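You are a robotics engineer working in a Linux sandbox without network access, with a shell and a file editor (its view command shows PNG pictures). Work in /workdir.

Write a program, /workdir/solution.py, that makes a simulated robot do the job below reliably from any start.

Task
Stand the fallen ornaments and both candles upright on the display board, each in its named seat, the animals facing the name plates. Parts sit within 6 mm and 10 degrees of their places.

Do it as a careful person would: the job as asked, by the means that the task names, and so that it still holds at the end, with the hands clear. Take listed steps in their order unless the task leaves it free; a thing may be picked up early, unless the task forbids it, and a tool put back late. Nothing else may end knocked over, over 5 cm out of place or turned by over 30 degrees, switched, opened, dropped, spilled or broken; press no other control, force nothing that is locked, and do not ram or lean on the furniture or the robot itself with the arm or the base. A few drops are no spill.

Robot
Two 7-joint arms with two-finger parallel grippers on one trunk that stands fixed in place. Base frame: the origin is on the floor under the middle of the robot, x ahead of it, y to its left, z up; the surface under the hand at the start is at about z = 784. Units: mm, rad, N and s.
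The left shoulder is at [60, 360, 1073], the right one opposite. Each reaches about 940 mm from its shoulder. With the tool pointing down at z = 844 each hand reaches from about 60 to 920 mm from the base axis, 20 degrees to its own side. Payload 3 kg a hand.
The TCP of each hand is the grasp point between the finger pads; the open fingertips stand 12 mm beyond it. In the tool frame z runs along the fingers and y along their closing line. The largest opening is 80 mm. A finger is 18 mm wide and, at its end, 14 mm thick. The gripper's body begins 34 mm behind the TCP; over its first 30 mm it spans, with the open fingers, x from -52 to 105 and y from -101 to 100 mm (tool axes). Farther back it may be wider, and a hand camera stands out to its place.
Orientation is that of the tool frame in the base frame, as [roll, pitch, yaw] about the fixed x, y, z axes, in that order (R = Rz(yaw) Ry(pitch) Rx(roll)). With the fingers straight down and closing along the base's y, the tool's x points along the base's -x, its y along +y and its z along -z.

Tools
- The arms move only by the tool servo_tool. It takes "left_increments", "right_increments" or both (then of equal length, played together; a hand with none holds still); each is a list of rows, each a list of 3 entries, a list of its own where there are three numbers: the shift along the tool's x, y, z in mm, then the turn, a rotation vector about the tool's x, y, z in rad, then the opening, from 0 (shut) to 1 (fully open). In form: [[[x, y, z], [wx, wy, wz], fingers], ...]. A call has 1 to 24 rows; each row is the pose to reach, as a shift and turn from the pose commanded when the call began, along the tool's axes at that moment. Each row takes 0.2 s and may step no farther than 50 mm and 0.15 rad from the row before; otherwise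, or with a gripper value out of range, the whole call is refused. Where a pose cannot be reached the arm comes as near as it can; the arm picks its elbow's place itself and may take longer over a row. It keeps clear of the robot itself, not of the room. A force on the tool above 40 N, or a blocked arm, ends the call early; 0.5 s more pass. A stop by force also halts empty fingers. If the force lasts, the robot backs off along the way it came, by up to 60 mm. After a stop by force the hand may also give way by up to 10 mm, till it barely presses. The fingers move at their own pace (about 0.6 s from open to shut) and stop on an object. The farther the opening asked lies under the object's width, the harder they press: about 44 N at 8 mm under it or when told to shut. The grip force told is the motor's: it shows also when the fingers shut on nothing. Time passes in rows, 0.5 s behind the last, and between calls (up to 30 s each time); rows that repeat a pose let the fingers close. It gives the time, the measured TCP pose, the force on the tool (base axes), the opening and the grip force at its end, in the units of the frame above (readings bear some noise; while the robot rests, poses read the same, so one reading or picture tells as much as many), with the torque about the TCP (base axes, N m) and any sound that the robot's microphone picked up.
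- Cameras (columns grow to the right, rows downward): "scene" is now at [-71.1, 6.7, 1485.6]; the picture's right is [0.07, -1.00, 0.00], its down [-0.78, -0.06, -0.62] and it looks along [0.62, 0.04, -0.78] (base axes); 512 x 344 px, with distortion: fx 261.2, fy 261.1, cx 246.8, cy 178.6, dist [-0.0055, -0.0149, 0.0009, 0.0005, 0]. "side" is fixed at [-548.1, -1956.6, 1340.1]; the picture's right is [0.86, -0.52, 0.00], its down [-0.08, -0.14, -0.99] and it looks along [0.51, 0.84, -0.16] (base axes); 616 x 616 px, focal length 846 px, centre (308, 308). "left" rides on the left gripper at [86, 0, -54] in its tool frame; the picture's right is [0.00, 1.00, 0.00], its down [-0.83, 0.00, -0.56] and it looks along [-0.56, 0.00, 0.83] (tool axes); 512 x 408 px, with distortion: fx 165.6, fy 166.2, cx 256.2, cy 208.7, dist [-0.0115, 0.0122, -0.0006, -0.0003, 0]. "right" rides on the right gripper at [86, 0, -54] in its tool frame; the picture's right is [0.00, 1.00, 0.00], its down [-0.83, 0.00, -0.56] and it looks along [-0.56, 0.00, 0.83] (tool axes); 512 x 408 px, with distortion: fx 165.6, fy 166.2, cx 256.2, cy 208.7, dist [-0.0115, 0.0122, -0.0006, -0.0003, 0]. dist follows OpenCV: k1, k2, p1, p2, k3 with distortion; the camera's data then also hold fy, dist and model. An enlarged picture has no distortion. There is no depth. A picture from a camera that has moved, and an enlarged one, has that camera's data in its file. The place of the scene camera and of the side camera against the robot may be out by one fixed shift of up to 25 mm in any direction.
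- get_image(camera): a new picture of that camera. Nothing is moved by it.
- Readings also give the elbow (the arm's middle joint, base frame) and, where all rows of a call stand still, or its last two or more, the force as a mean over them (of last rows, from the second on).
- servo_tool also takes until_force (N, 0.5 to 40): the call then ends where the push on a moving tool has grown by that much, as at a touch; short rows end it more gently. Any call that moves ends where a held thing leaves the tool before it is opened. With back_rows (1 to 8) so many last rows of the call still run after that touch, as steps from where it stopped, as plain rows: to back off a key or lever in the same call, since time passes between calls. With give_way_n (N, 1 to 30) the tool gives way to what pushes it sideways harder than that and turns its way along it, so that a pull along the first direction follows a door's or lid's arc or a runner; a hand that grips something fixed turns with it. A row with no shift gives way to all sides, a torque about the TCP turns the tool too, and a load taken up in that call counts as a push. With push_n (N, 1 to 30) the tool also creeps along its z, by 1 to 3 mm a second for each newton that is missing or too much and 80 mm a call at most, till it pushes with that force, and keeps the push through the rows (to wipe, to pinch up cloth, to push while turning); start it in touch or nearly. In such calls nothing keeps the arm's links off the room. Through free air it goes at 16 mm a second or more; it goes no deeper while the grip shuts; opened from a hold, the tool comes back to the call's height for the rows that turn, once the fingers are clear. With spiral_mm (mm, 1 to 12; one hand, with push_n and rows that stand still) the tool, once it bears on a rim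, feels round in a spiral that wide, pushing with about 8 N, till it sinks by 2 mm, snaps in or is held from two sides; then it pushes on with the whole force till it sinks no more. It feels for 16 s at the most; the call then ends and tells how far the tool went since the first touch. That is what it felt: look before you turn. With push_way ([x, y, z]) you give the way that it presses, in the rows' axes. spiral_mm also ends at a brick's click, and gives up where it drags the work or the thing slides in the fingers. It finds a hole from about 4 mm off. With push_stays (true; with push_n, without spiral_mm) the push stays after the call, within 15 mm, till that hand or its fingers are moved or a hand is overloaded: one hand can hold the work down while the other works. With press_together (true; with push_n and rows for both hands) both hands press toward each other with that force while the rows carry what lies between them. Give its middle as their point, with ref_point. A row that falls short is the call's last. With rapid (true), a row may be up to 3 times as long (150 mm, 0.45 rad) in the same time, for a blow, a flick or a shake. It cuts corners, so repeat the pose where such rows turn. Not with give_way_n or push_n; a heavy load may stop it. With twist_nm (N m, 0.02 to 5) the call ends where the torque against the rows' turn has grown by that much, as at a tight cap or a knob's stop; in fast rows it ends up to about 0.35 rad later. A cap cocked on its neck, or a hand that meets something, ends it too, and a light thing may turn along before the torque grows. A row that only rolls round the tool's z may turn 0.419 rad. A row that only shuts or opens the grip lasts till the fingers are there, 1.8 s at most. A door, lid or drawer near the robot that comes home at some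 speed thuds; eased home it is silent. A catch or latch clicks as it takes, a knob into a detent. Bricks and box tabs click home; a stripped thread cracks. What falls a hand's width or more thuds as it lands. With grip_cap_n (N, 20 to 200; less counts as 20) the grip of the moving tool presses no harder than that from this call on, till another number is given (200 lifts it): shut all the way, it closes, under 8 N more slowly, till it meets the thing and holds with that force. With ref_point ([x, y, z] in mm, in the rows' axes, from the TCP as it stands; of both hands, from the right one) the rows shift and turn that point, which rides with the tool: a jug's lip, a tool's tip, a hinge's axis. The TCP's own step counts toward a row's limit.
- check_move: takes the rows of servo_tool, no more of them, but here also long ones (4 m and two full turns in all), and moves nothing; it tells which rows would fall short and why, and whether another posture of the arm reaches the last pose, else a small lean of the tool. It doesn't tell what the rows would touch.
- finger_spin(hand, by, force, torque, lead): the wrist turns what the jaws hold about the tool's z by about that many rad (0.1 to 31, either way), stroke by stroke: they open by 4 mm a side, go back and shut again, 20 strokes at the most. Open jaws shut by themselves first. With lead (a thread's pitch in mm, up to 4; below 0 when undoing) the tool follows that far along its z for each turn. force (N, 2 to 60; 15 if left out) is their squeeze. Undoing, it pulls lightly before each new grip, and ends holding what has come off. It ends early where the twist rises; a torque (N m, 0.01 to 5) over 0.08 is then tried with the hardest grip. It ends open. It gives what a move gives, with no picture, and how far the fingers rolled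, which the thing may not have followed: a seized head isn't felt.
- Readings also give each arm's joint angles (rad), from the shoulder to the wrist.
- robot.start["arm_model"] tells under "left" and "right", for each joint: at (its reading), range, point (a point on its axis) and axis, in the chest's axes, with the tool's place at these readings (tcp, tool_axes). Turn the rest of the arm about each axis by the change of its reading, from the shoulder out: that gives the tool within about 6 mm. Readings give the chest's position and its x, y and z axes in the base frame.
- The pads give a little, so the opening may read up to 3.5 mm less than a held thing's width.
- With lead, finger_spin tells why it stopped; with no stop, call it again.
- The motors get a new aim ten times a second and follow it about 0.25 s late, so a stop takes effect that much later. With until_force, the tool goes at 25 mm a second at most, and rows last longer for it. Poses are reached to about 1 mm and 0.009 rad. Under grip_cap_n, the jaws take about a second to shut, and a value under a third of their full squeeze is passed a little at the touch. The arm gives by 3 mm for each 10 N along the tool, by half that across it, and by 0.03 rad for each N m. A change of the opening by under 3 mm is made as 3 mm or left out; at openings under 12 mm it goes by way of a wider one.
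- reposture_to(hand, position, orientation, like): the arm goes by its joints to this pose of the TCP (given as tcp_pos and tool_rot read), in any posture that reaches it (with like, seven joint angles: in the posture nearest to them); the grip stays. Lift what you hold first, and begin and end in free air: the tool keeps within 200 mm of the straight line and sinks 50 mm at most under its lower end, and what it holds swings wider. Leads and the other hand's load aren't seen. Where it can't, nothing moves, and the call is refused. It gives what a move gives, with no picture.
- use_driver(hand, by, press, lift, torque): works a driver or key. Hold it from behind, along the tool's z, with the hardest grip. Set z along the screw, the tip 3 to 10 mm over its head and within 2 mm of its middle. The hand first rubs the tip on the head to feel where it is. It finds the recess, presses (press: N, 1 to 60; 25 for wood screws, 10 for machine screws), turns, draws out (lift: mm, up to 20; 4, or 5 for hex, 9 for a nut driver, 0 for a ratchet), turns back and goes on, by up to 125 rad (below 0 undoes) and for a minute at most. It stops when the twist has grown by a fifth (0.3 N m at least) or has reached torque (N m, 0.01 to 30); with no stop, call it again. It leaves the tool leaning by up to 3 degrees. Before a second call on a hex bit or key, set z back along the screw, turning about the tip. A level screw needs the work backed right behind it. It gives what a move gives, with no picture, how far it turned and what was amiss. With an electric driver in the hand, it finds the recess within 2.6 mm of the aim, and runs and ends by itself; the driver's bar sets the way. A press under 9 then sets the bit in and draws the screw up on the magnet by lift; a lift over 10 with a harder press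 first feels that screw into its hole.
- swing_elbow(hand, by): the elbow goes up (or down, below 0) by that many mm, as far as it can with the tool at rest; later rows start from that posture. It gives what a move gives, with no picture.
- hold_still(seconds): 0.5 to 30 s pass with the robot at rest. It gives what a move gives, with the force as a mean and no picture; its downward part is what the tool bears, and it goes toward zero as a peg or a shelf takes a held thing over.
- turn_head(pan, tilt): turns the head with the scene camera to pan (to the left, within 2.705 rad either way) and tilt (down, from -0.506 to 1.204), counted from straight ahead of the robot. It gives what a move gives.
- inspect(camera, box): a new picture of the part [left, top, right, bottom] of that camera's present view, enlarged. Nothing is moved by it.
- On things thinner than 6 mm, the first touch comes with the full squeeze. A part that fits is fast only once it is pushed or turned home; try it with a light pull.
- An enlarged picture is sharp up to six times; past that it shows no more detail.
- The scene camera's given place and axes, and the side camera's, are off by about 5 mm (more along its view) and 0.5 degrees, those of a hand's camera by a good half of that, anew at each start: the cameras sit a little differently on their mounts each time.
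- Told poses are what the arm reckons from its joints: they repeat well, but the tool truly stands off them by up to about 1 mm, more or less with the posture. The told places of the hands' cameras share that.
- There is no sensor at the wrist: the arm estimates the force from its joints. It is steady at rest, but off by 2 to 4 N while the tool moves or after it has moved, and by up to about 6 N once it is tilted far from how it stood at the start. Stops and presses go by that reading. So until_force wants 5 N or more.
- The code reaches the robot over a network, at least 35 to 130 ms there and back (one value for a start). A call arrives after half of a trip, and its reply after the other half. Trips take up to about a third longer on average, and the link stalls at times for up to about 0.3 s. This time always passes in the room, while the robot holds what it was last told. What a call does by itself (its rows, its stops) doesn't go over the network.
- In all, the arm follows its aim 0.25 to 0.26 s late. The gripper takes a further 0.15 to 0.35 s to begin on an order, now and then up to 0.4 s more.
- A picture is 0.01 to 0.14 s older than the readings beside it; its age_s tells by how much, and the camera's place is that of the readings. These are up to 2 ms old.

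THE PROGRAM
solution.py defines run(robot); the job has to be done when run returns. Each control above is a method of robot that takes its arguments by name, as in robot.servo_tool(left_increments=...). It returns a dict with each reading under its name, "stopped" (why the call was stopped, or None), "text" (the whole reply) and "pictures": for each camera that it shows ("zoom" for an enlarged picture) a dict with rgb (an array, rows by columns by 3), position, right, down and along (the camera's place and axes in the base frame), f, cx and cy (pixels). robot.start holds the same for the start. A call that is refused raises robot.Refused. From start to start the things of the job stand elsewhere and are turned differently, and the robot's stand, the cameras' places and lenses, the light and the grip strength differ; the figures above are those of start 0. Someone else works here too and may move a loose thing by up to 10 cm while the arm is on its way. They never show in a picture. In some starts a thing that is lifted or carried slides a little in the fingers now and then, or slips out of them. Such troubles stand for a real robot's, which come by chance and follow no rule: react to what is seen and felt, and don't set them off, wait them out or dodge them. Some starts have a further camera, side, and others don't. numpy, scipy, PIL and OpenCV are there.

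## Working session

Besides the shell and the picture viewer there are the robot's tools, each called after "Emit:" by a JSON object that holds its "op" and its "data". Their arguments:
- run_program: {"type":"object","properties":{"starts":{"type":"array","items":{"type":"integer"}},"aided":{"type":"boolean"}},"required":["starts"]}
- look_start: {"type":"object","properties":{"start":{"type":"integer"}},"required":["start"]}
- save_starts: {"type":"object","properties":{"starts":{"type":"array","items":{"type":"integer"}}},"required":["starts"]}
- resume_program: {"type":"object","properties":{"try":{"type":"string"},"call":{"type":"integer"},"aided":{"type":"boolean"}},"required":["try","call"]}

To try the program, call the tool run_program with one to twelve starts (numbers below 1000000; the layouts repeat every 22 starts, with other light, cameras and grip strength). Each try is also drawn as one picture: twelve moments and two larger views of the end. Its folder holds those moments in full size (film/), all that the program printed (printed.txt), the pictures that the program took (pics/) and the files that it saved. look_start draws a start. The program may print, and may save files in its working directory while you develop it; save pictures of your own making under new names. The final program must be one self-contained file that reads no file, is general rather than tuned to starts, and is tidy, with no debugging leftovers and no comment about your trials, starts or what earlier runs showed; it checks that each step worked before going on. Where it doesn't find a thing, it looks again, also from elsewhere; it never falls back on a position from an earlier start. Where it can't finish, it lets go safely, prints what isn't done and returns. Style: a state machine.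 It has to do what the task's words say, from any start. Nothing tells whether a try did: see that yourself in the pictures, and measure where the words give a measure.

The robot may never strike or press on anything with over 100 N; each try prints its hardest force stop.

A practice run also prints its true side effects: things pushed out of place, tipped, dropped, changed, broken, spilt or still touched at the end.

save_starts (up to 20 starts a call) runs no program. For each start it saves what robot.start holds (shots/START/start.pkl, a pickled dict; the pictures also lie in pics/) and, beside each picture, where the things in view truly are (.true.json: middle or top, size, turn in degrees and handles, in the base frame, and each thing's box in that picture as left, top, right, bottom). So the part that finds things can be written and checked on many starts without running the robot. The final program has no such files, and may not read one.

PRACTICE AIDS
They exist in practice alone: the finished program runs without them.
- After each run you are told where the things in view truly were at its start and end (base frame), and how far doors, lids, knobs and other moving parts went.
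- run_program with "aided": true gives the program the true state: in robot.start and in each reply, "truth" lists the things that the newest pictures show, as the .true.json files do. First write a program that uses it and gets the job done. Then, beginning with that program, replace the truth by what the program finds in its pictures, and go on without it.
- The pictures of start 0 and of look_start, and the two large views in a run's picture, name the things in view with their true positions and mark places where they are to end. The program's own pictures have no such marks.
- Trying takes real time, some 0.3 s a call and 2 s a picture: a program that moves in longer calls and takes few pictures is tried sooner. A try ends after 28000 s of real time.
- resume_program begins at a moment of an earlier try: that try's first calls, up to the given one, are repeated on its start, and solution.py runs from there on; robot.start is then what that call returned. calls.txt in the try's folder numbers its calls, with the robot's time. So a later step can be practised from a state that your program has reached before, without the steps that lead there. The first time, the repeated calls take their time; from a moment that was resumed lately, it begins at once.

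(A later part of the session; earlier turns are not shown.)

```bash
cd /workdir && cat src/90_job.py src/64_survey.py src/60_cell.py
```

```text
# --------------------------------------------------------- the state machine

MOST_TROUBLES, MOST_PICKS, MOST_REPLANS = 60, 18, 4
LAY_AFTER, ABANDON_AFTER = 4, 8       # troubles with one load
WAYS_TO_SEAT, LAY, CLEAR, SHIFT = ("seat", "stand", "pass"), ("lay",), ("clear",), ("shift",)


class Job:
    """Each state is a method that does one step, checks it and returns the next state."""

    def __init__(self, robot):
        self.cell = Cell(robot)
        self.aligned = False
        self.thing = self.purposes = self.views = self.reach = None
        self.replans = self.troubles = self.load_troubles = 0

    @property
    def holder(self):
        return next((hand for hand in self.cell.hands.values() if hand.load), None)

    def run(self):
        state = self.align
        while state:
            try:
                state = state()
            except Trouble as trouble:
                print(f"{state.__name__}: {trouble}")
                self.troubles += 1
                self.load_troubles += 1
                if self.thing:
                    self.thing.setbacks += 1
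                state = self.recover if self.troubles < MOST_TROUBLES else self.finish

    def align(self):
        align_cameras(self.cell)
        self.aligned = True
        return self.survey

    def survey(self):
        self.thing = None
        survey(self.cell)
        return self.choose

    def hindering(self, things, due):
        """Those of the things that leave too little room for the work on the due ones, the worst first."""
        def room(thing):
            if thing.shape.leafy:
                return ball_gaps(thing.balls[None], self.cell.room_wanted(due))[0] / AMPLE_POT_ROOM
            return ball_gaps(thing.balls[None], self.cell.room_wanted(due, 110, 70))[0] / FINGER_ROOM

        return sorted((thing for thing in things if thing not in due and room(thing) < 1), key=room)

    def agenda(self):
        """What to try next, the best first: things, each with the purposes to pick it up for.

        A round says how often a thing may have been moved for a purpose that does not end in its seat.
        A thing that has left its seat to make way goes back when the others are done.
        """
        able = [thing for thing in sorted(self.cell.placed(), key=lambda thing: thing.setbacks // 4)
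                if thing.setbacks < MOST_SETBACKS and thing.picks.total() < MOST_PICKS]
        small, pots = ([thing for thing in able if thing.shape.leafy == leafy and not thing.seat] for leafy in (False, True))
        due = [thing for thing in small if not thing.made_way] or small
        crowding_pots = [pot for pot in pots if any(ball_gaps(thing.balls[None], pot.balls)[0] < POT_ROOM for thing in due)]
        rounds = ((crowding_pots, SHIFT, 1), (due, WAYS_TO_SEAT, 2), (self.hindering(pots, due), SHIFT, 3),
                  (due, LAY, 1), (due, SHIFT, 1), (due, CLEAR, 1), (self.hindering(able, due), CLEAR, 2),
                  (due, WAYS_TO_SEAT, 5), (due, LAY, 5), (due, SHIFT, 3), (due, CLEAR, 3),
                  (small, WAYS_TO_SEAT, 5), (pots, WAYS_TO_SEAT, 5), (pots, LAY, 5))
        tries = [(thing, tuple(one for one in purposes if one in ("seat", "pass") or thing.picks[one] < most))
                 for things, purposes, most in rounds for thing in things]
        return [(thing, purposes) for thing, purposes in dict.fromkeys(tries) if purposes]

    def choose(self):
        looks = {}
        for self.thing, self.purposes in self.agenda():
            self.views = looks[self.thing] = looks.get(self.thing) or examine(self.cell, self.thing)
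            if not self.thing.seat and check_seat(self.cell, self.thing, self.views):
                return self.survey
            self.reach, self.replans = plan_pick(self.cell, self.thing, self.purposes), 0
            if self.reach:
                return self.pick
        lost = [thing for thing in self.cell.things if thing.pose is None and thing.setbacks < MOST_SETBACKS]
        return self.survey if lost else self.finish

    def count_replan(self):
        self.replans += 1
        if self.replans > MOST_REPLANS:
            self.replans = 0
            raise Trouble(f"no plan for the {self.thing.name} holds")

    def pick(self):
        if not pick_up(self.thing, self.reach, self.views):
            self.count_replan()
            self.reach = plan_pick(self.cell, self.thing, self.purposes)
            return self.pick if self.reach else self.choose
        self.purposes, self.load_troubles = (self.reach.purpose,), 0
        return self.shift if self.reach.purpose == "shift" else self.lift

    def shift(self):
        shift_aside(self.holder)
        return self.recover

    def lift(self):
        self.holder.withdraw()
        return self.route

    def route(self):
        """Plans where the held thing goes next, as it now sits in the fingers."""
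        hand, thing = self.holder, self.thing
        suited = [purpose for purpose in ("seat", *self.purposes, *WAYS_TO_SEAT)
                  if purpose != "shift" and np.isfinite(purpose_cost(thing.shape, hand.grasp, purpose))]
        only_lay = self.purposes == CLEAR or self.load_troubles >= LAY_AFTER
        for purpose in LAY if only_lay else dict.fromkeys((*suited, "seat", "lay")):
            self.reach = plan_onward(hand, thing, hand.grasp, purpose, thing.picked_at)
            if self.reach:
                return self.pass_on if purpose == "pass" else self.place
        return self.abandon

    def pass_on(self):
        if hand_over(self.reach):
            self.purposes = ("stand",)
        else:
            self.count_replan()
        self.holder.other.park()
        return self.route

    def place(self):
        self.views = set_down(self.reach)
        if self.views:
            return self.verify
        self.count_replan()
        self.holder.other.park()
        return self.lift

    def verify(self):
        cell, thing = self.cell, self.thing
        locate(cell, thing, self.views)
        if self.reach.seat:
            if not check_seat(cell, thing, self.views):
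                raise Trouble(f"the {thing.name} does not stand in its seat")
            print(f"the {thing.name} stands in its seat")
        return self.survey

    def abandon(self):
        """Lowers the held thing straight down until it bears on something, and lets go."""
        hand = self.holder
        hand.feel(shifted(hand.tool, Z * (TABLE_HEIGHT - 5 - self.thing.shape.lowest(hand.load_pose))))
        self.thing.pose = hand.load_pose
        let_go(hand)
        raise Trouble(f"there was no way on for the {self.thing.name}")

    def recover(self):
        """Frees the hands, and goes on with what one of them holds or else with a new look round."""
        for hand in self.cell.hands.values():
            if hand.lost_load:
                hand.load = hand.grasp = None
            if not hand.load and hand.fingers == 0:
                hand.open(max(hand.width + 12, 30))
        for hand in sorted(self.cell.hands.values(), key=lambda hand: hand.load is not None) if self.cell.board is not None else ():
            hand.withdraw()
        if not self.holder:
            return self.survey if self.aligned else self.align
        self.holder.other.park()
        return self.lift if self.load_troubles < ABANDON_AFTER else self.abandon

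    def finish(self):
        """Lets go, takes the hands clear and tells what is not done."""
        steps = [self.abandon] * bool(self.holder)
        steps += [self.cell.park_hands, *(hand.park for hand in self.cell.hands.values())] * self.aligned
        for step in steps:
            try:
                step()
            except Trouble as trouble:
                print(f"finish: {trouble}")
        undone = [thing.name for thing in self.cell.things if not thing.seat]
        print("Not done: " + ", ".join(undone) if undone else "All things stand in their seats.")


def run(robot):
    Job(robot).run()


# ---------------------------------------------------- looking round the table

BOARD_PLAY = (30, 30, 3, 0.0002, 0.0002, 0.05)
NEARBY_PLAY = (2, 2, 0.5, 0.0002, 0.0002, 0.003)
SLIDING_PLAY = (8, 8, 0.01, 0.00001, 0.00001, 0.02)
FIXED = (0.01,) * 3 + (0.00001,) * 3


def spot_board(cell):
    """Finds the board roughly with the head's camera. If that fails, the head turns and the hands draw back."""
    scene, (pan, tilt) = cell.cameras["scene"], cell.readings["head pan, tilt"]
    for draw_back in (False, True):
        for hand in cell.hands.values() if draw_back else ():
            hand.line(shifted(hand.tool, (min(0, 300 - hand.tool[0, 3]), 0, max(0, 1080 - hand.tool[2, 3]))), touch=TOUCH_N)
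        for aside in (0, 0.35, -0.35):
            if abs(cell.readings["head pan, tilt"][0] - pan - aside) > 0.05:
                cell.call("turn_head", pan=pan + aside, tilt=tilt)
                scene.adopt(cell.call("get_image", camera="scene")["pictures"]["scene"])
            near = pose(None, (550, 0, TABLE_HEIGHT + BOARD_THICKNESS))
            board, score = match_board(scene.look(), near, 300, range(-24, 25, 3), 5)
            if score > 0.6:
                return board
    raise Trouble("the display board is not to be seen")


def board_balls(board, ys, radius):
    return move_balls(board, np.array([(0, y, 0, radius) for y in ys], float))


def measure_cast(view, board):
    """The camera's colour cast, from the bare table in front of the board."""
    points = apply(board, [(x, y, -BOARD_THICKNESS) for x in range(-150, -80, 10) for y in range(-330, 331, 15)])
    points = points[view.sees(points)]
    if len(points) > 15:
        view.camera.cast[1:] = np.clip(np.median(view.sample(view.tones, points[None])[0], 0) - TABLE_TONE, -0.12, 0.12)[1:]


def board_views(hand):
    """Pictures of the board from several sides, taken with the hand's camera."""
    cell, views = hand.cell, []
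    side = math.copysign(110, hand.arm.shoulder[1])
    for yaw, lean in ((0, 0), (0, 25), (80, 0), (170, -15), (-80, 0)):
        attitudes = [(yaw + more, lean) for more in (0, 15, -15)]
        tools = np.vstack([viewpoints(hand, apply(cell.board, (x, side, 0)), attitudes, (230, 270, 320)) for x in (-10, -70)])
        obstacles = cell.obstacles(hand)
        costs = crowding(obstacles.hand_gap(tools, hand.width), 25, 45) + np.arange(len(tools)) / 10
        reach = next(reaches(hand, tools[:, None], costs, obstacles), None)
        if reach:
            reach.enter()
            views.append(cell.cameras[hand.name].look(board_balls(cell.board, (side - 130, side + 130), 100)))
            if len(views) == 1:
                board, score = match_board(views[0], cell.board, 60, range(-4, 5), 3)
                cell.board = cell.room = board if score > 0.5 else cell.board
                measure_cast(views[0], cell.board)
    return views


def close_views(camera, board):
    return [camera.look(board_balls(board, (y,), 100)) for y in (-220, 0, 220)]


def align_cameras(cell):
    """Finds the board exactly, and by it the errors in the mounts of all three cameras."""
    scene = cell.cameras["scene"]
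    cell.board = cell.room = spot_board(cell)
    views = []
    for hand in cell.hands.values():
        hand.other.park()
        views += board_views(hand)
        hand.park()
    cell.board, met = calibrate(cell.board, views, BOARD_PLAY, (4, 4, 4, 0.007, 0.007, 0.007), cell.screens())
    cell.room = cell.board
    if met < 0.6:
        raise Trouble("the hands' cameras do not make out the board")
    whole = scene.look(board_balls(cell.board, (-300, 300), 130))
    seen, _ = match_board(whole, cell.board, 70, range(-3, 4), 3)
    scene.error = inverse(scene.mount) @ shifted(scene.frame, (cell.board - seen)[:3, 3])
    calibrate(cell.board, close_views(scene, cell.board), FIXED, (15, 15, 15, 0.009, 0.009, 0.009), cell.screens())
    measure_cast(whole, cell.board)


def board_stays(cell, view):
    """Checks in a wide picture of the head's that the board lies where it did. If not, it is found again."""
    def moved(board):
        return np.linalg.norm(apply(board @ inverse(cell.board), seen) - seen, axis=1).max() > 2.5

    screens = cell.screens() + [move_balls(hand.tool, hand.load_balls()) for hand in cell.hands.values() if hand.load]
    edges = board_edges(cell.board, view.eye)[0]
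    seen = edges[view.sees(edges, screens)]
    board, met = calibrate(cell.board, [view], SLIDING_PLAY, FIXED, screens)
    if len(seen) < 0.15 * len(edges) or (met > 0.5 and not moved(board)):
        return True
    matched = match_board(view, cell.board, 110, range(-20, 21, 2), 4, screens)[0]
    views = close_views(view.camera, matched)
    guesses = [cell.board, board, calibrate(matched, views, SLIDING_PLAY, FIXED, screens)[0]]
    fits = [calibrate(guess, views, SLIDING_PLAY, FIXED, screens) for guess in guesses]
    board, met = max(fits, key=lambda one: one[1] - 0.1 * moved(one[0]))
    if met < 0.6 or not moved(board):
        return True
    for thing in cell.placed():
        if cell.on_board(thing.pose[:3, 3]):
            thing.pose = board @ inverse(cell.board) @ thing.pose
    for camera in cell.cameras.values():
        camera.anchor = None
    cell.board = board
    return False


# ------------------------------------------------------- what the robot knows

class Thing:
    """One thing of the job. Its pose is None while it is held or has not been found."""

    def __init__(self, name):
        self.name, self.shape = name, SHAPES[name]
        self.pose = self.picked_at = self.seat = self.last_seen = None
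        self.picks, self.setbacks, self.failed_grips = collections.Counter(), 0, []
        self.made_way = False

    @property
    def balls(self):
        return move_balls(self.pose, self.shape.balls)

    @property
    def centre(self):
        return apply(self.pose, self.shape.centre)


class Cell:
    """The robot with its latest readings, and the places of everything round it."""

    def __init__(self, robot):
        self.robot, self.readings = robot, dict(robot.start)
        self.hands = {name: Hand(self, name) for name in HANDS}
        self.cameras = {name: Camera(self, name) for name in HANDS + ("scene",)}
        self.things = [Thing(name) for name in ORDER]
        self.freshener = None
        self.board = self.room = None

    def call(self, control, **arguments):
        try:
            reply = getattr(self.robot, control)(**arguments)
        except self.robot.Refused as refusal:
            raise Refusal(f"{control} was refused: {refusal}") from None
        self.readings.update(reply)
        return reply

    def park_hands(self):
        """Takes both hands out of the way, first the one that came last."""
        for hand in sorted(self.hands.values(), key=lambda hand: -hand.travelled):
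            hand.park()

    def on_board(self, points):
        return (np.abs(apply(inverse(self.board), points)[..., :2]) < BOARD_HALF).all(-1)

    def in_board(self, points):
        return self.on_board(points) & (points[:, 2] < self.board[2, 3] + 1)

    def on_table(self, point):
        place = apply(inverse(self.room), point)[:2]
        return any((place > low).all() and (place < high).all() for low, high in TABLE_TOP)

    def ground(self, point):
        """About the height of what a thing at this place lies on."""
        return self.board[2, 3] - (2 if self.on_board(point) else BOARD_THICKNESS - 2)

    def placed(self, without=None):
        return [thing for thing in self.things if thing.pose is not None and thing is not without]

    def free_seats(self, thing):
        taken = [other.seat for other in self.things if other is not thing]
        return [seat for seat in SEATS if seat.name == thing.name and seat not in taken]

    def room_wanted(self, things, height=30, radius=35):
        """Balls where these things lie, and one at this height over each of their free seats."""
        over_seats = np.array([(*(seat.centre + Z * height), radius) for thing in things for seat in self.free_seats(thing)])
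        return np.vstack([NOTHING, move_balls(self.board, over_seats.reshape(-1, 4)), *(thing.balls for thing in things)])

    def screens(self, without=None):
        """The balls of everything that stands on the table."""
        freshener = [] if self.freshener is None else [move_balls(self.freshener, FRESHENER)]
        return [thing.balls for thing in self.placed(without)] + freshener

    def obstacles(self, hand=None, without=None, parked=False, more=()):
        """The room and the placed things, and for a given hand the other arm, as it stands or parked."""
        boxes = [(self.room, *box) for box in FURNITURE] + [(self.board, *BOARD_BOX), (np.eye(4), *ROBOT_STAND), *more]
        balls = [one + (0, 0, 0, 2) for one in self.screens(without)]
        if self.freshener is None:
            boxes.append((self.room, *BEHIND_BOARD))
        if hand:
            other_boxes, other_balls = hand.other.solid(hand.other.home if parked else None)
            boxes, balls = boxes + other_boxes, balls + other_balls
        return Obstacles(boxes, balls)
```

```bash
cd /workdir && PYTHONPATH=tools python3 - <<'EOF'
from sub import *
f='src/35_shapes.py'
sub(f,'''def limb_grips(head, *legs):
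    """By the head, by a leg or across two legs. The head is at (x, z); a leg is at (x, y), and has its twin at -y."""''','''def limb_grips(head, legs):
    """By the head, which is at (x, z), or across a pair of legs."""''')
sub(f,'''    grips += [((x, 0, 9), Y, 2) for x, _ in legs] + [((x, side * y, 10), X, 3) for x, y in legs for side in (1, -1)]
''','''    grips += [((x, 0, 9), Y, 2) for x in legs]
''')
sub(f,'limb_grips((31, 45), (21, 8.6), (-21, 8.6))','limb_grips((31, 45), (21, -21))')
sub(f,'limb_grips((39, 40), (19, 10), (-19, 10))','limb_grips((39, 40), (19, -19))')
sub(f,'limb_grips((44, 32), (20, 11), (-20, 11))','limb_grips((44, 32), (20, -20))')
sub(f,'limb_grips((62, 41), (30, 10))','limb_grips((62, 41), (30,))')
sub(f,'[((0, 9, z), X, range(70, 111, 10), 2)','[((0, -9, z), X, range(70, 111, 10), 2)')
EOF
cat /tmp/e18.py | tail -20; cat tools/run.sh; cat tools/build.sh; tools/run.sh /tmp/e18.py 2>&1 | tail -30
```

```text
for n in ('lion','panda','rhino','tiger','spray'):
    sh=SHAPES[n]; t0=time.time(); G=[g for g in sh.grasps if g.rough]; print(n,len(sh.grasps),len(G),round(time.time()-t0,1))
    C=collections.defaultdict(list)
    for g in G:
        p=apply(g.tool,(0,0,FINGERTIP))
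        if n=='spray' and abs(g.tool[0,1])>.99 or n!='spray' and g.tool[2,3]<25 and g.cost>=2: C[tuple(np.abs(g.tool[:3,1]).round(1).tolist()),round(g.tool[0,3]/15)].append((round(g.width),tuple(g.tool[:3,2].round(1).tolist()),p.round().tolist()))
    for k,v in C.items(): print('   ',k,len(v),sorted({x[0] for x in v}),sorted({x[1] for x in v})[::2],v[0][2],v[-1][2])
#!/bin/bash
# usage: tools/run.sh script.py args : runs the script after all modules and the offline helpers
f=$1; shift; cat /workdir/src/*.py /workdir/dev/offline.py /workdir/dev/fake.py $f > /tmp/all_$$.py; OMP_NUM_THREADS=1 OPENBLAS_NUM_THREADS=1 python3 /tmp/all_$$.py "$@"
#!/bin/bash
# usage: tools/build.sh [dev files] : solution.py from the modules and optional dev files
cat /workdir/src/*.py "$@" > /workdir/solution.py; python3 -m py_compile /workdir/solution.py && wc -l /workdir/solution.py
lion 2055 420 2.1
    ((0.0, 1.0, 0.0), 1) 29 [27, 28] [(-1.0, 0.0, -0.2), (-0.9, 0.0, 0.5), (-0.3, 0.0, 0.9), (0.3, 0.0, 0.9)] [9.0, 0.0, 7.0] [25.0, 0.0, 13.0]
    ((0.0, 1.0, 0.0), 2) 17 [27, 28] [(-1.0, 0.0, -0.2), (-0.9, 0.0, 0.5), (-0.3, 0.0, 0.9)] [12.0, 0.0, 7.0] [19.0, 0.0, 14.0]
    ((0.0, 1.0, 0.0), -1) 32 [27, 28] [(-0.6, 0.0, 0.8), (-0.0, 0.0, 1.0), (0.6, 0.0, 0.8), (0.9, 0.0, 0.5), (1.0, 0.0, 0.2)] [-29.0, 0.0, 19.0] [-10.0, 0.0, 3.0]
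    ((0.0, 1.0, 0.0), -2) 28 [27, 28] [(0.3, 0.0, -0.9), (0.6, 0.0, -0.8), (0.9, 0.0, -0.5), (1.0, 0.0, -0.2)] [-19.0, 0.0, 14.0] [-19.0, 0.0, 4.0]
panda 2281 589 2.1
    ((0.0, 1.0, 0.0), 1) 36 [33, 34, 35] [(-1.0, 0.0, 0.2), (-0.6, 0.0, 0.8), (-0.0, 0.0, 1.0), (0.6, 0.0, 0.8)] [7.0, 0.0, 11.0] [23.0, 0.0, 13.0]
    ((0.0, 1.0, 0.0), 2) 6 [33, 34] [(-1.0, 0.0, 0.2), (-0.6, 0.0, 0.8)] [14.0, 0.0, 10.0] [15.0, 0.0, 13.0]
    ((0.0, 1.0, 0.0), -1) 48 [33, 34, 35] [(-0.6, 0.0, 0.8), (-0.0, 0.0, 1.0), (0.3, 0.0, 0.9), (0.6, 0.0, 0.8), (0.9, 0.0, 0.5), (1.0, 0.0, 0.2)] [-27.0, 0.0, 19.0] [-17.0, 0.0, 4.0]
    ((0.0, 1.0, 0.0), -2) 12 [33, 34, 35] [(0.6, 0.0, -0.8), (0.9, 0.0, -0.5), (1.0, 0.0, -0.2)] [-15.0, 0.0, 13.0] [-15.0, 0.0, 5.0]
rhino 2172 495 2.5
    ((0.0, 1.0, 0.0), 2) 8 [36, 37] [(-1.0, 0.0, 0.2), (-0.6, 0.0, 0.8)] [15.0, 0.0, 10.0] [16.0, 0.0, 13.0]
    ((0.0, 1.0, 0.0), 1) 30 [36, 37, 38] [(-0.9, 0.0, 0.5), (-0.3, 0.0, 0.9), (0.3, 0.0, 0.9)] [9.0, 0.0, 15.0] [24.0, 0.0, 13.0]
    ((0.0, 1.0, 0.0), -1) 36 [36, 37, 38] [(-0.6, 0.0, 0.8), (-0.0, 0.0, 1.0), (0.6, 0.0, 0.8), (0.9, 0.0, 0.5), (1.0, 0.0, 0.2)] [-28.0, 0.0, 19.0] [-9.0, 0.0, 3.0]
    ((0.0, 1.0, 0.0), -2) 20 [36, 37, 38] [(0.6, 0.0, -0.8), (0.9, 0.0, -0.5), (1.0, 0.0, -0.2)] [-16.0, 0.0, 13.0] [-16.0, 0.0, 5.0]
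tiger 2123 555 3.8
    ((0.0, 1.0, 0.0), 2) 36 [29, 30, 31] [(-1.0, 0.0, 0.2), (-0.6, 0.0, 0.8), (-0.0, 0.0, 1.0), (0.6, 0.0, 0.8)] [18.0, -0.0, 11.0] [34.0, -0.0, 13.0]
spray 426 270 0.5
    ((1.0, 0.0, 0.0), 0) 90 [35, 36] [(0.0, 0.9, -0.3), (0.0, 1.0, -0.2), (0.0, 1.0, 0.2)] [0.0, 3.0, 30.0] [0.0, -4.0, 62.0]
```

```bash
cd /workdir && cat src/66_search.py src/40_hand.py
```

```text
MOST_SETBACKS = 12
SEARCH_ORDER = ("pot", "tiger", "spray", "candle", "lion", "panda", "rhino")


def zoom_on(camera, shape, frame):
    """An enlarged picture of a thing."""
    pot_alone = shape.leafy and camera.hand
    view = camera.look([(*apply(frame, Z * 40), 100) if pot_alone else (*apply(frame, shape.centre), shape.radius + 35)])
    return anchored(camera, view, shape, frame)


def anchored(camera, view, shape, frame):
    """The view set true by the board's edges. A hand's camera keeps that correction until its arm travels on."""
    cell, correction = camera.cell, camera.anchor
    if correction is None and cell.on_board(frame[:3, 3]):
        board, met = calibrate(cell.board, [view], NEARBY_PLAY, FIXED, cell.screens() + [move_balls(frame, shape.balls)])
        correction = cell.board @ inverse(board) if met > 0.6 else None
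        camera.anchor = correction if camera.hand else None
    if correction is not None:
        view.told = correction @ view.told
    return view


def overview(cell):
    corners = [(x, y, 30, 150) for x in (-220, 300) for y in (-330, 330)] + [(345, 0, 150, 80)]
    return cell.cameras["scene"].look(move_balls(cell.room, np.array(corners, float)))


def spot_freshener(cell, view):
    """Finds the air freshener, a tall pale can behind the board that the hands must keep clear of."""
    probes = [((0, 27 * side, z), (0, 49 * side, z), 0.1) for side in (1, -1) for z in range(15, 200, 20)]
    probes += [((-12, y, z), (-out, y, 0), 0.08) for y in (-12, 0, 12) for z, out in ((6, 20), (14, 28))]
    probes += [((26, y, 208), (56, y, 212), 0.17) for y in (-12, 0, 12)]
    inner, outer, weights = (np.array(column, float) for column in zip(*probes))
    places = apply(cell.room, [(x, y, -BOARD_THICKNESS) for x in range(100, 386, 5) for y in range(-330, 351, 5)])
    ahead = unit((places - view.eye) * (1, 1, 0))
    axes = np.stack([ahead, np.cross(Z, ahead), np.broadcast_to(Z, ahead.shape)], 1)
    inner, outer, paleness = places[:, None] + inner @ axes, places[:, None] + outer @ axes, view.tones @ np.float32((1, -2, 3))
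    scores = (np.clip(view.sample(paleness, inner) - view.sample(paleness, outer), -0.4, 0.4) * view.inside(outer)) @ weights
    for thing in cell.placed():
        scores[cdist(places, apply(thing.pose, thing.shape.spheres[:, :3])).min(1) < 35] = 0
    best = (scores > scores.max() - 0.08) & (np.linalg.norm(places - places[scores.argmax()], axis=1) < 40)
    if scores.max() > 0.8:
        cell.freshener = pose(cell.room[:3, :3], places[best].mean(0))


def sightings(cell, thing, view):
    """Places on the table where the picture has the thing's colour and no other thing is known."""
    shape, places = thing.shape, []
    others = np.vstack([NOTHING] + [move_balls(other.pose, other.shape.balls[other.shape.balls[:, 3] < 17])
                                    for other in cell.placed(thing)])
    height = cell.board[2, 3] + (80 if shape.leafy else 5)
    for ray in spots(view, shape):
        place = view.eye + ray * (height - view.eye[2]) / min(ray[2], -0.05)
        if cell.on_table(place + shape.leafy * 60 * unit(cell.room[:3, 3] - place)) and view.sees(place[None], [others])[0]:
            places.append(place)
    return places


def identify(cell, thing, view, place):
    """How the thing would best lie about this place to explain the picture: (agreement, pose)."""
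    shape, screens, found = thing.shape, cell.screens(thing), [(0.0, None)]
    place = next((seen for seen in sightings(cell, thing, view) if np.linalg.norm(seen - place) < shape.radius + 10), place)
    for rests, doubt in ((shape.rests, 0.0), (shape.leans, 0.08)):
        if not rests or max(score for score, _ in found) > GOOD:
            break
        for guess in resting_guesses(view, shape, rests, place, cell.ground(place), screens):
            guess = shifted(guess, Z * (cell.ground(apply(guess, shape.centre)) - cell.ground(place)))
            for reaches in (NEAR_SEARCH, WIDE_SEARCH):
                frame = fit_resting(shape, guess, [view], screens, reaches)
                match, frame = best_foliage(shape, frame, view) if shape.leafy else (1, frame)
                if all(np.linalg.norm(apply(frame, shape.centre) - other.centre) > 28 for other in cell.placed(thing)):
                    found.append((agreement(shape, frame, view, screens) - doubt - 0.3 * (1 - match), frame))
    return max(found, key=lambda one: one[0])


def search(cell, thing, view):
    """Looks for the thing in a wide picture, and more closely wherever that has its colour."""
    found = [(SURE, None)]
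    for place in sightings(cell, thing, view)[:4]:
        close = view.camera.look([(*place, 230 if thing.shape.leafy else thing.shape.radius + 45)])
        found.append(identify(cell, thing, close, place))
        if found[-1][0] > GOOD:
            break
    thing.pose = max(found, key=lambda one: one[0])[1]


def confirm(cell, thing, view):
    """Checks that the thing is still where it was. If it has been moved, its pose is renewed or dropped."""
    shape, screens = thing.shape, cell.screens(thing)
    for closely in (False, True):
        view = zoom_on(view.camera, shape, thing.pose) if closely else view
        frame = fit_resting(shape, thing.pose, [view], screens)
        score = agreement(shape, frame, view, screens)
        if score > SURE and not departs(frame, thing.pose, 9, 12, shape.centre):
            return
    in_sight = view.sees(shape.outline(thing.pose, view.eye)[0], [*screens, move_balls(thing.pose, shape.foliage)]).mean()
    if in_sight > 0.45 or (shape.leafy and colour_match(shape, thing.pose, view, screens, 1) < 0.15):
        thing.pose, thing.seat = frame if score > GOOD else None, None


def watch_seat(cell, thing, view):
    """Compares a seated thing's outline with the last overview. If that has changed, its seat has to be checked anew."""
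    screens = cell.screens(thing)
    if thing.seat and thing.last_seen:
        before, earlier_screens = thing.last_seen
        points, normals, _ = visible_outline(thing.shape, thing.pose, view, screens + earlier_screens)
        if len(points) > 20:
            band = points[:, None] + normals[:, None] * np.linspace(-6, 3, 7)[:, None]
            old, new = (unit((np.diff(one.sample(one.tones, band), axis=1) * (1, 2.5, 2)).ravel()) for one in (before, view))
            thing.seat = thing.seat if old @ new > 0.82 else None
    thing.last_seen = thing.seat and (view, screens)


def sweep(cell, missing):
    """Looks for things that the head does not see from above each part of the table."""
    for x, y in itertools.product((-170, 60, 260), (-240, 0, 240)):
        hand = cell.hands["left" if y > 0 else "right"]
        if any(thing.pose is None for thing in missing):
            hand.other.park()
            reach = plan_look(hand, apply(cell.room, [(x, y, 0)]), 330)
            if reach:
                reach.enter()
                view = cell.cameras[hand.name].look([(*apply(cell.room, (x, y, 0)), 220)])
                for thing in missing:
                    if thing.pose is None:
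                        search(cell, thing, view)
    for thing in missing:
        thing.setbacks += 3 * (thing.pose is None)


def survey(cell):
    """Brings the places of all things up to date, with both hands out of the way."""
    cell.park_hands()
    view = overview(cell)
    board_stays(cell, view)
    for thing in cell.placed():
        confirm(cell, thing, view)
    for thing in sorted(cell.things, key=lambda thing: SEARCH_ORDER.index(thing.name)):
        if thing.pose is None:
            search(cell, thing, view)
    for thing in cell.things:
        watch_seat(cell, thing, view)
    spot_freshener(cell, view)
    sweep(cell, [thing for thing in cell.things if thing.pose is None and thing.setbacks < MOST_SETBACKS])


def locate(cell, thing, views):
    """Fits a thing that rests somewhere to the views, the newest first. Older ones count as far as that one bears them out."""
    shape, screens = thing.shape, cell.screens(thing)
    frames = [fit_resting(shape, thing.pose, views[:1], screens, reaches) for reaches in (NEAR_SEARCH, WIDE_SEARCH)]
    frames += [fit_resting(shape, nearest(seat.poses(cell.board), thing.pose), views[:1], screens)
               for seat in cell.free_seats(thing) if difference(seat.poses(cell.board)[0], thing.pose)[0] < 40]
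    found = [(agreement(shape, frame, views[0], screens), frame) for frame in frames]
    if max(score for score, _ in found) < GOOD:
        toward_head = unit(cell.cameras["scene"].frame[:3, 3] - thing.centre)
        frames = [fit_resting(shape, shifted(thing.pose, toward_head * depth), views[:1], screens, WIDE_SEARCH) for depth in (18, 36, -18)]
        found += [(agreement(shape, frame, views[0], screens) - 0.1, frame) for frame in frames]
    if max(score for score, _ in found) < GOOD and not shape.leafy:
        score, frame = identify(cell, thing, views[0], thing.centre)
        found.append((score - 0.1, frame))
    score, frame = max(found, key=lambda one: one[0])
    if score < DOUBTFUL:
        thing.pose = thing.seat = None
        search(cell, thing, views[0].camera.look())
        raise Trouble(f"the {thing.name} is not where it was")
    for count in range(len(views), 1, -1):
        joint = [fit_resting(shape, guess, views[:count], screens, reaches)
                 for guess, reaches in ((thing.pose, NEAR_SEARCH), (frame, NEAR_SEARCH), (frame, WIDE_SEARCH))]
        scores = np.array([[agreement(shape, one, view, screens) for view in views[:count]] for one in joint])
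        best = scores.sum(1).argmax()
        if scores[best, 0] > score - 0.06:
            frame = joint[best]
            break
    if any(shows_other_end(shape, frame, view, screens) for view in views):
        upended = fit_resting(shape, frame @ pose(turn(X, 180), Z * shape.height), views, screens)
        frame = max(frame, upended, key=lambda one: mean_agreement(shape, one, views, screens))
    thing.pose = frame


def examine(cell, thing):
    """Takes a close look at the thing with a hand's camera, and another if that leaves doubt. Returns the views."""
    shape = thing.shape
    cell.park_hands()
    wide = shape.leafy and cell.cameras["scene"].look([(*apply(thing.pose, Z * shape.sign_centre[2]), 300)])
    views = [zoom_on(cell.cameras["scene"], shape, thing.pose)]
    hands = sorted(cell.hands.values(), key=lambda hand: np.linalg.norm(hand.arm.shoulder - thing.centre))
    for _ in range(2):
        eyes = [view.eye for view in views]
        reach = next(filter(None, (plan_look(hand, shape.landmarks(thing.pose), 200, eyes, thing) for hand in hands)), None)
        if reach:
            reach.hand.other.park()
            reach.enter()
            views.insert(0, zoom_on(cell.cameras[reach.hand.name], shape, thing.pose))
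        locate(cell, thing, views)
        if wide:
            thing.pose = best_foliage(shape, thing.pose, wide)[1]
        if not reach or agreement(shape, thing.pose, views[0], cell.screens(thing)) > FAIR:
            break
    return views


# -------------------------------------------------------------------- motion

HOMES = ((310, 420, 1080), (240, 600, 1130))
TRAVEL_MARGIN = 22.0
FREE_GAP = 18.0
LONGEST_HOP = 0.9
TOUCH_N, PULL_N, FIRM_N, GRIP_N = 7.0, 15.0, 14.0, 40.0


class Hand:
    """One arm with its gripper: readings, planned travel and guarded straight moves."""

    def __init__(self, cell, name):
        start = cell.robot.start
        self.cell, self.name = cell, name
        self.arm = Arm(start["arm_model"][name], pose(np.array(start["chest axes"]).T, start["chest position"]))
        self.fingers = min(1.0, start[name + "_width"] / OPENING)
        self.load = self.grasp = None
        self.travelled, self.shunned, self.barred = 0.0, np.zeros((0, 7)), []
        self.random = np.random.default_rng(0)
        joints, costs = self.arm.postures(np.array([hanging((x, math.copysign(y, self.arm.shoulder[1]), z)) for x, y, z in HOMES]))
        self.homes = joints[np.arange(len(HOMES)), costs.argmin(1)]

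    def reading(self, key):
        return self.cell.readings[f"{self.name}_{key}"]

    @property
    def tool(self):
        return pose(Rotation.from_euler("xyz", self.reading("tool_rot")).as_matrix(), self.reading("tcp_pos"))

    @property
    def joints(self):
        return np.array(self.reading("joint angles"))

    @property
    def width(self):
        return self.reading("width")

    @property
    def other(self):
        return self.cell.hands[HANDS[1 - HANDS.index(self.name)]]

    @property
    def load_pose(self):
        return self.tool @ inverse(self.grasp.tool)

    @property
    def lost_load(self):
        return self.load is not None and self.width < 0.5 * min(self.load.shape.least_width, self.grasp.width)

    def load_balls(self):
        return self.grasp.carried(self.load.shape) if self.load else None

    def solid(self, joints=None, opening=None, gripper=True):
        """Boxes and balls of this arm, as an obstacle to the other one."""
        tools, links = self.arm.outline((self.joints if joints is None else joints)[None])
        balls = [links[0], self.arm.column, move_balls(tools[0], WRIST_BALLS)]
        if not gripper:
            return [], balls
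        if self.load:
            balls.append(move_balls(tools[0], self.load_balls()))
        return Gripper.at(self.width if opening is None else opening).boxes.moved(tools[0]), balls

    def gap(self, joints, obstacles, opening, load=None):
        """Clearance of the whole arm and of a load (balls in the tool frame) at each posture."""
        tools, links = self.arm.outline(joints)
        gap = np.minimum(obstacles.hand_gap(tools, opening), obstacles.ball_gap(links))
        gap = np.minimum(gap, ball_gaps(move_balls(tools, Gripper.at(opening).points[::3]), self.arm.column))
        if load is not None:
            gap = np.minimum(gap, np.minimum(obstacles.ball_gap(move_balls(tools, load)), self.arm.load_gap(tools, links, load)))
        return gap

    def way_free(self, a, b, obstacles, margin):
        joints = np.linspace(a, b, int(np.abs(b - a).max() / 0.045) + 2)
        if self.barred and cdist(joints, self.barred, "chebyshev").min() < 0.06:
            return False
        load = self.load_balls()
        return all((self.gap(part, obstacles, self.width, load) >= margin(part)).all()
                   for part in (joints[2::5], joints) if len(part))

    def detours(self, start, goal, count, spread):
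        """Postures that put the tool above or beside its straight way."""
        mix = np.clip(self.random.uniform(-0.2, 1.2, (count, 1)), 0, 1)
        joints = start + (goal - start) * mix + self.random.normal(0, spread, (count, 7))
        tools = self.arm.outline(np.vstack([start, goal, joints]))[0]
        offsets = self.random.uniform((-200, -120, 0), (80, 120, 300), (count, 3)) * self.random.random((count, 1)) ** 0.7
        tools[2:, :3, 3] = tools[0, :3, 3] + (tools[1, :3, 3] - tools[0, :3, 3]) * mix + offsets
        joints, found = self.arm.refine(tools[2:], joints, 12, False)
        return joints[found]

    def find_way(self, goal, obstacles):
        """Postures to pass on a clear way to the goal: a lazily checked road map. Only its ends may be tight."""
        def margin(joints):
            widening = tight + 80 * np.abs(joints[:, None] - ends).max(2)
            return np.minimum(widening.min(1), np.clip(tight.min(), room, TRAVEL_MARGIN))

        start, load, room = self.joints, self.load_balls(), TRAVEL_MARGIN
        ends = np.array([start, goal])
        tight = self.gap(ends, obstacles, self.width, load)
        if tight[1] < -5:
            raise Trouble(f"the {self.name} hand's goal is not clear")
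        tight -= 0.25 * np.abs(tight) + 1
        if self.way_free(start, goal, obstacles, margin):
            return [goal]
        for count, spread, room in ((50, 0.05, TRAVEL_MARGIN), (120, 0.25, 12), (240, 0.6, 3)):
            nodes = np.vstack([ends, self.detours(start, goal, count, spread)])
            gaps = self.gap(nodes, obstacles, self.width, load)
            usable = (gaps > margin(nodes) + 3) | (np.arange(len(nodes)) < 2)
            nodes, toll = nodes[usable], np.maximum(0, 50 - gaps[usable]) / 100
            height = self.arm.outline(nodes)[0][:, 2, 3]
            toll += (height - height.min()) / (250 if self.load else 1000)
            length = cdist(*[nodes * (1.5, 1.5, 1, 1.2, 0.7, 0.7, 0.4)] * 2) + 0.2 + (toll[:, None] + toll[None]) / 2
            checked = set()
            for _ in range(3 * count):
                total, before = dijkstra(length, indices=0, return_predecessors=True)
                if not np.isfinite(total[1]):
                    break
                way = [1]
                while way[0] != 0:
                    way.insert(0, before[way[0]])
                for a, b in zip(way, way[1:]):
                    if (a, b) not in checked and not self.way_free(nodes[a], nodes[b], obstacles, margin):
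                        length[a, b] = length[b, a] = 0
                        break
                    checked.add((a, b))
                else:
                    return list(nodes[way[1:]])
        raise Trouble(f"no clear way for the {self.name} hand")

    def hop(self, a, b, tool=None):
        """Goes from posture to posture, in pieces so short that the tool stays near the straight line of each.

        Returns False if the arm has taken another posture on the way.
        """
        tools = self.arm.outline(np.linspace(a, b, 11))[0]
        places, target = tools[:, :3, 3], tools[-1] if tool is None else tool
        astray = np.linalg.norm(places - np.linspace(places[0], places[-1], 11), axis=1).max()
        if astray < 100 and places[:, 2].min() > places[[0, -1], 2].min() - 30 and np.abs(b - a)[:6].max() < LONGEST_HOP:
            try:
                self.check(self.cell.call("reposture_to", hand=self.name, position=target[:3, 3].tolist(),
                                          orientation=euler(target[:3, :3]), like=b.tolist()))
                if departs(self.tool, target, 8, 5):
                    raise Trouble(f"the {self.name} hand did not arrive")
                return np.abs(self.joints - b).max() < 0.3
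            except Refusal:
                if np.abs(b - a).max() < 0.3:
                    self.line(target)
                    return np.abs(self.joints - b).max() < 0.3
        return self.hop(a, (a + b) / 2) and self.hop((a + b) / 2, b, tool)

    def travel(self, goal, tool=None):
        """Goes through free air to a posture. If that fails, the goal is shunned and the way on is barred."""
        self.withdraw()
        self.travelled, self.cell.cameras[self.name].anchor = self.cell.readings["time_s"], None
        target, way = self.arm.outline(goal[None])[0][0] if tool is None else tool, []
        try:
            for _ in range(4):
                way = [self.joints] + self.find_way(goal, self.cell.obstacles(self))
                while len(way) > 1 and self.hop(way[0], way[1], tool if len(way) == 2 else None):
                    way.pop(0)
                if len(way) == 1 or not departs(self.tool, target, 8, 5):
                    self.barred.clear()
                    return
            raise Trouble(f"the {self.name} arm does not keep to its way")
        except Trouble:
            self.shunned = np.vstack([self.shunned, goal])
            if not way:
                self.barred.clear()
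            elif np.abs(way[1] - self.joints).max() > 0.2:
                self.barred.append(self.joints + 0.12 * (way[1] - self.joints) / np.abs(way[1] - self.joints).max())
            raise

    def park(self):
        """Takes the hand to the first of its homes that the things on the table leave room for."""
        self.home = self.homes[np.minimum(self.gap(self.homes, self.cell.obstacles(), self.width), 5).argmax()]
        if np.abs(self.joints - self.home).max() > 0.15:
            self.travel(self.home)

    def check(self, reply):
        if self.load and "left the tool" in (reply["stopped"] or ""):
            self.shut()
        if self.lost_load:
            raise Trouble(f"the {self.load.name} slipped out of the {self.name} hand")
        if reply["stopped"]:
            raise Trouble(reply["stopped"])

    def line(self, target, step=25.0, touch=None):
        """Moves straight to the target. With touch (N) it ends at a touch, and then returns True."""
        options = {"until_force": touch} if touch else {}
        for _ in range(4):
            change = inverse(self.tool) @ target
            shift, spin = change[:3, 3], rotvec(change[:3, :3])
            count = max(1, math.ceil(max(np.linalg.norm(shift) / step, np.linalg.norm(spin) / 0.1)))
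            rows = [[(shift * k / count).tolist(), (spin * k / count).tolist(), self.fingers]
                    for k in range(1, min(count, 24) + 1)]
            reply = self.cell.call("servo_tool", **{self.name + "_increments": rows}, **options)
            if touch and "as much as was asked" in (reply["stopped"] or ""):
                self.check({"stopped": None})
                return True
            self.check(reply)
            if not departs(self.tool, target, 3, 2):
                break
        if departs(self.tool, target, 6, 3):
            raise Trouble(f"the {self.name} hand fell short")
        return False

    def feel(self, target, step=4.0):
        """Moves toward the target until a touch that recurs at once. Returns how far it is from the target."""
        for attempt in range(5):
            before = self.tool
            if not self.line(target, step, TOUCH_N) or (attempt and difference(before, self.tool)[0] < 2):
                break
        return difference(self.tool, target)[0]

    def withdraw(self):
        """Leaves a tight place by the straight ways that have the most room. A load first rises above the board."""
        obstacles, load = self.cell.obstacles(self), self.load_balls()
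        for _ in range(5):
            low = self.load and self.load.shape.lowest(self.load_pose) < self.cell.board[2, 3] + 4
            if not low and self.gap(self.joints[None], obstacles, self.width, load)[0] > FREE_GAP:
                return
            tool, options = self.tool, []
            back, inward = -tool[:3, 2], unit((self.arm.shoulder - tool[:3, 3]) * (1, 0.3, 0))
            ways = [Z, Z + 0.4 * inward, Z + inward]
            if load is None or back[2] > 0.3:
                ways += [back, back + Z, 3 * back + Z, back + inward]
            for way, toll in zip(unit(ways), (0, 0.1, 0.2, 0.05, 0.1, 0.1, 0.2)):
                tools = np.array([shifted(tool, way * distance) for distance in (3, 8, 15, 22, 30, 40, 50)[:5 if low else 7]])
                path = self.arm.follow(self.joints, tools)
                if path is not None:
                    options.append((np.exp(-self.gap(path, obstacles, self.width, load) / 8).sum() + toll, tools[-1]))
            if not options:
                return
            self.line((options[0] if low else min(options, key=lambda one: one[0]))[1], 6, PULL_N)

    def settle(self, target):
        """Moves straight to the target and takes out the error that remains."""
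        for _ in range(3):
            if departs(self.tool, target, 0.35, 0.25):
                self.line(target)

    def open(self, opening):
        self.fingers = float(np.clip(opening / OPENING, 0, 1))
        for _ in range(3):
            if abs(self.width - self.fingers * OPENING) > 2:
                self.cell.call("servo_tool", **{self.name + "_increments": [[[0, 0, 0], [0, 0, 0], self.fingers]]})

    def shut(self):
        self.fingers = 0.0
        for _ in range(3):
            self.cell.call("servo_tool", grip_cap_n=GRIP_N, **{self.name + "_increments": [[[0, 0, 0], [0, 0, 0], 0.0]]})
            if self.reading("gripper_force") > FIRM_N:
                break
        return self.width
```

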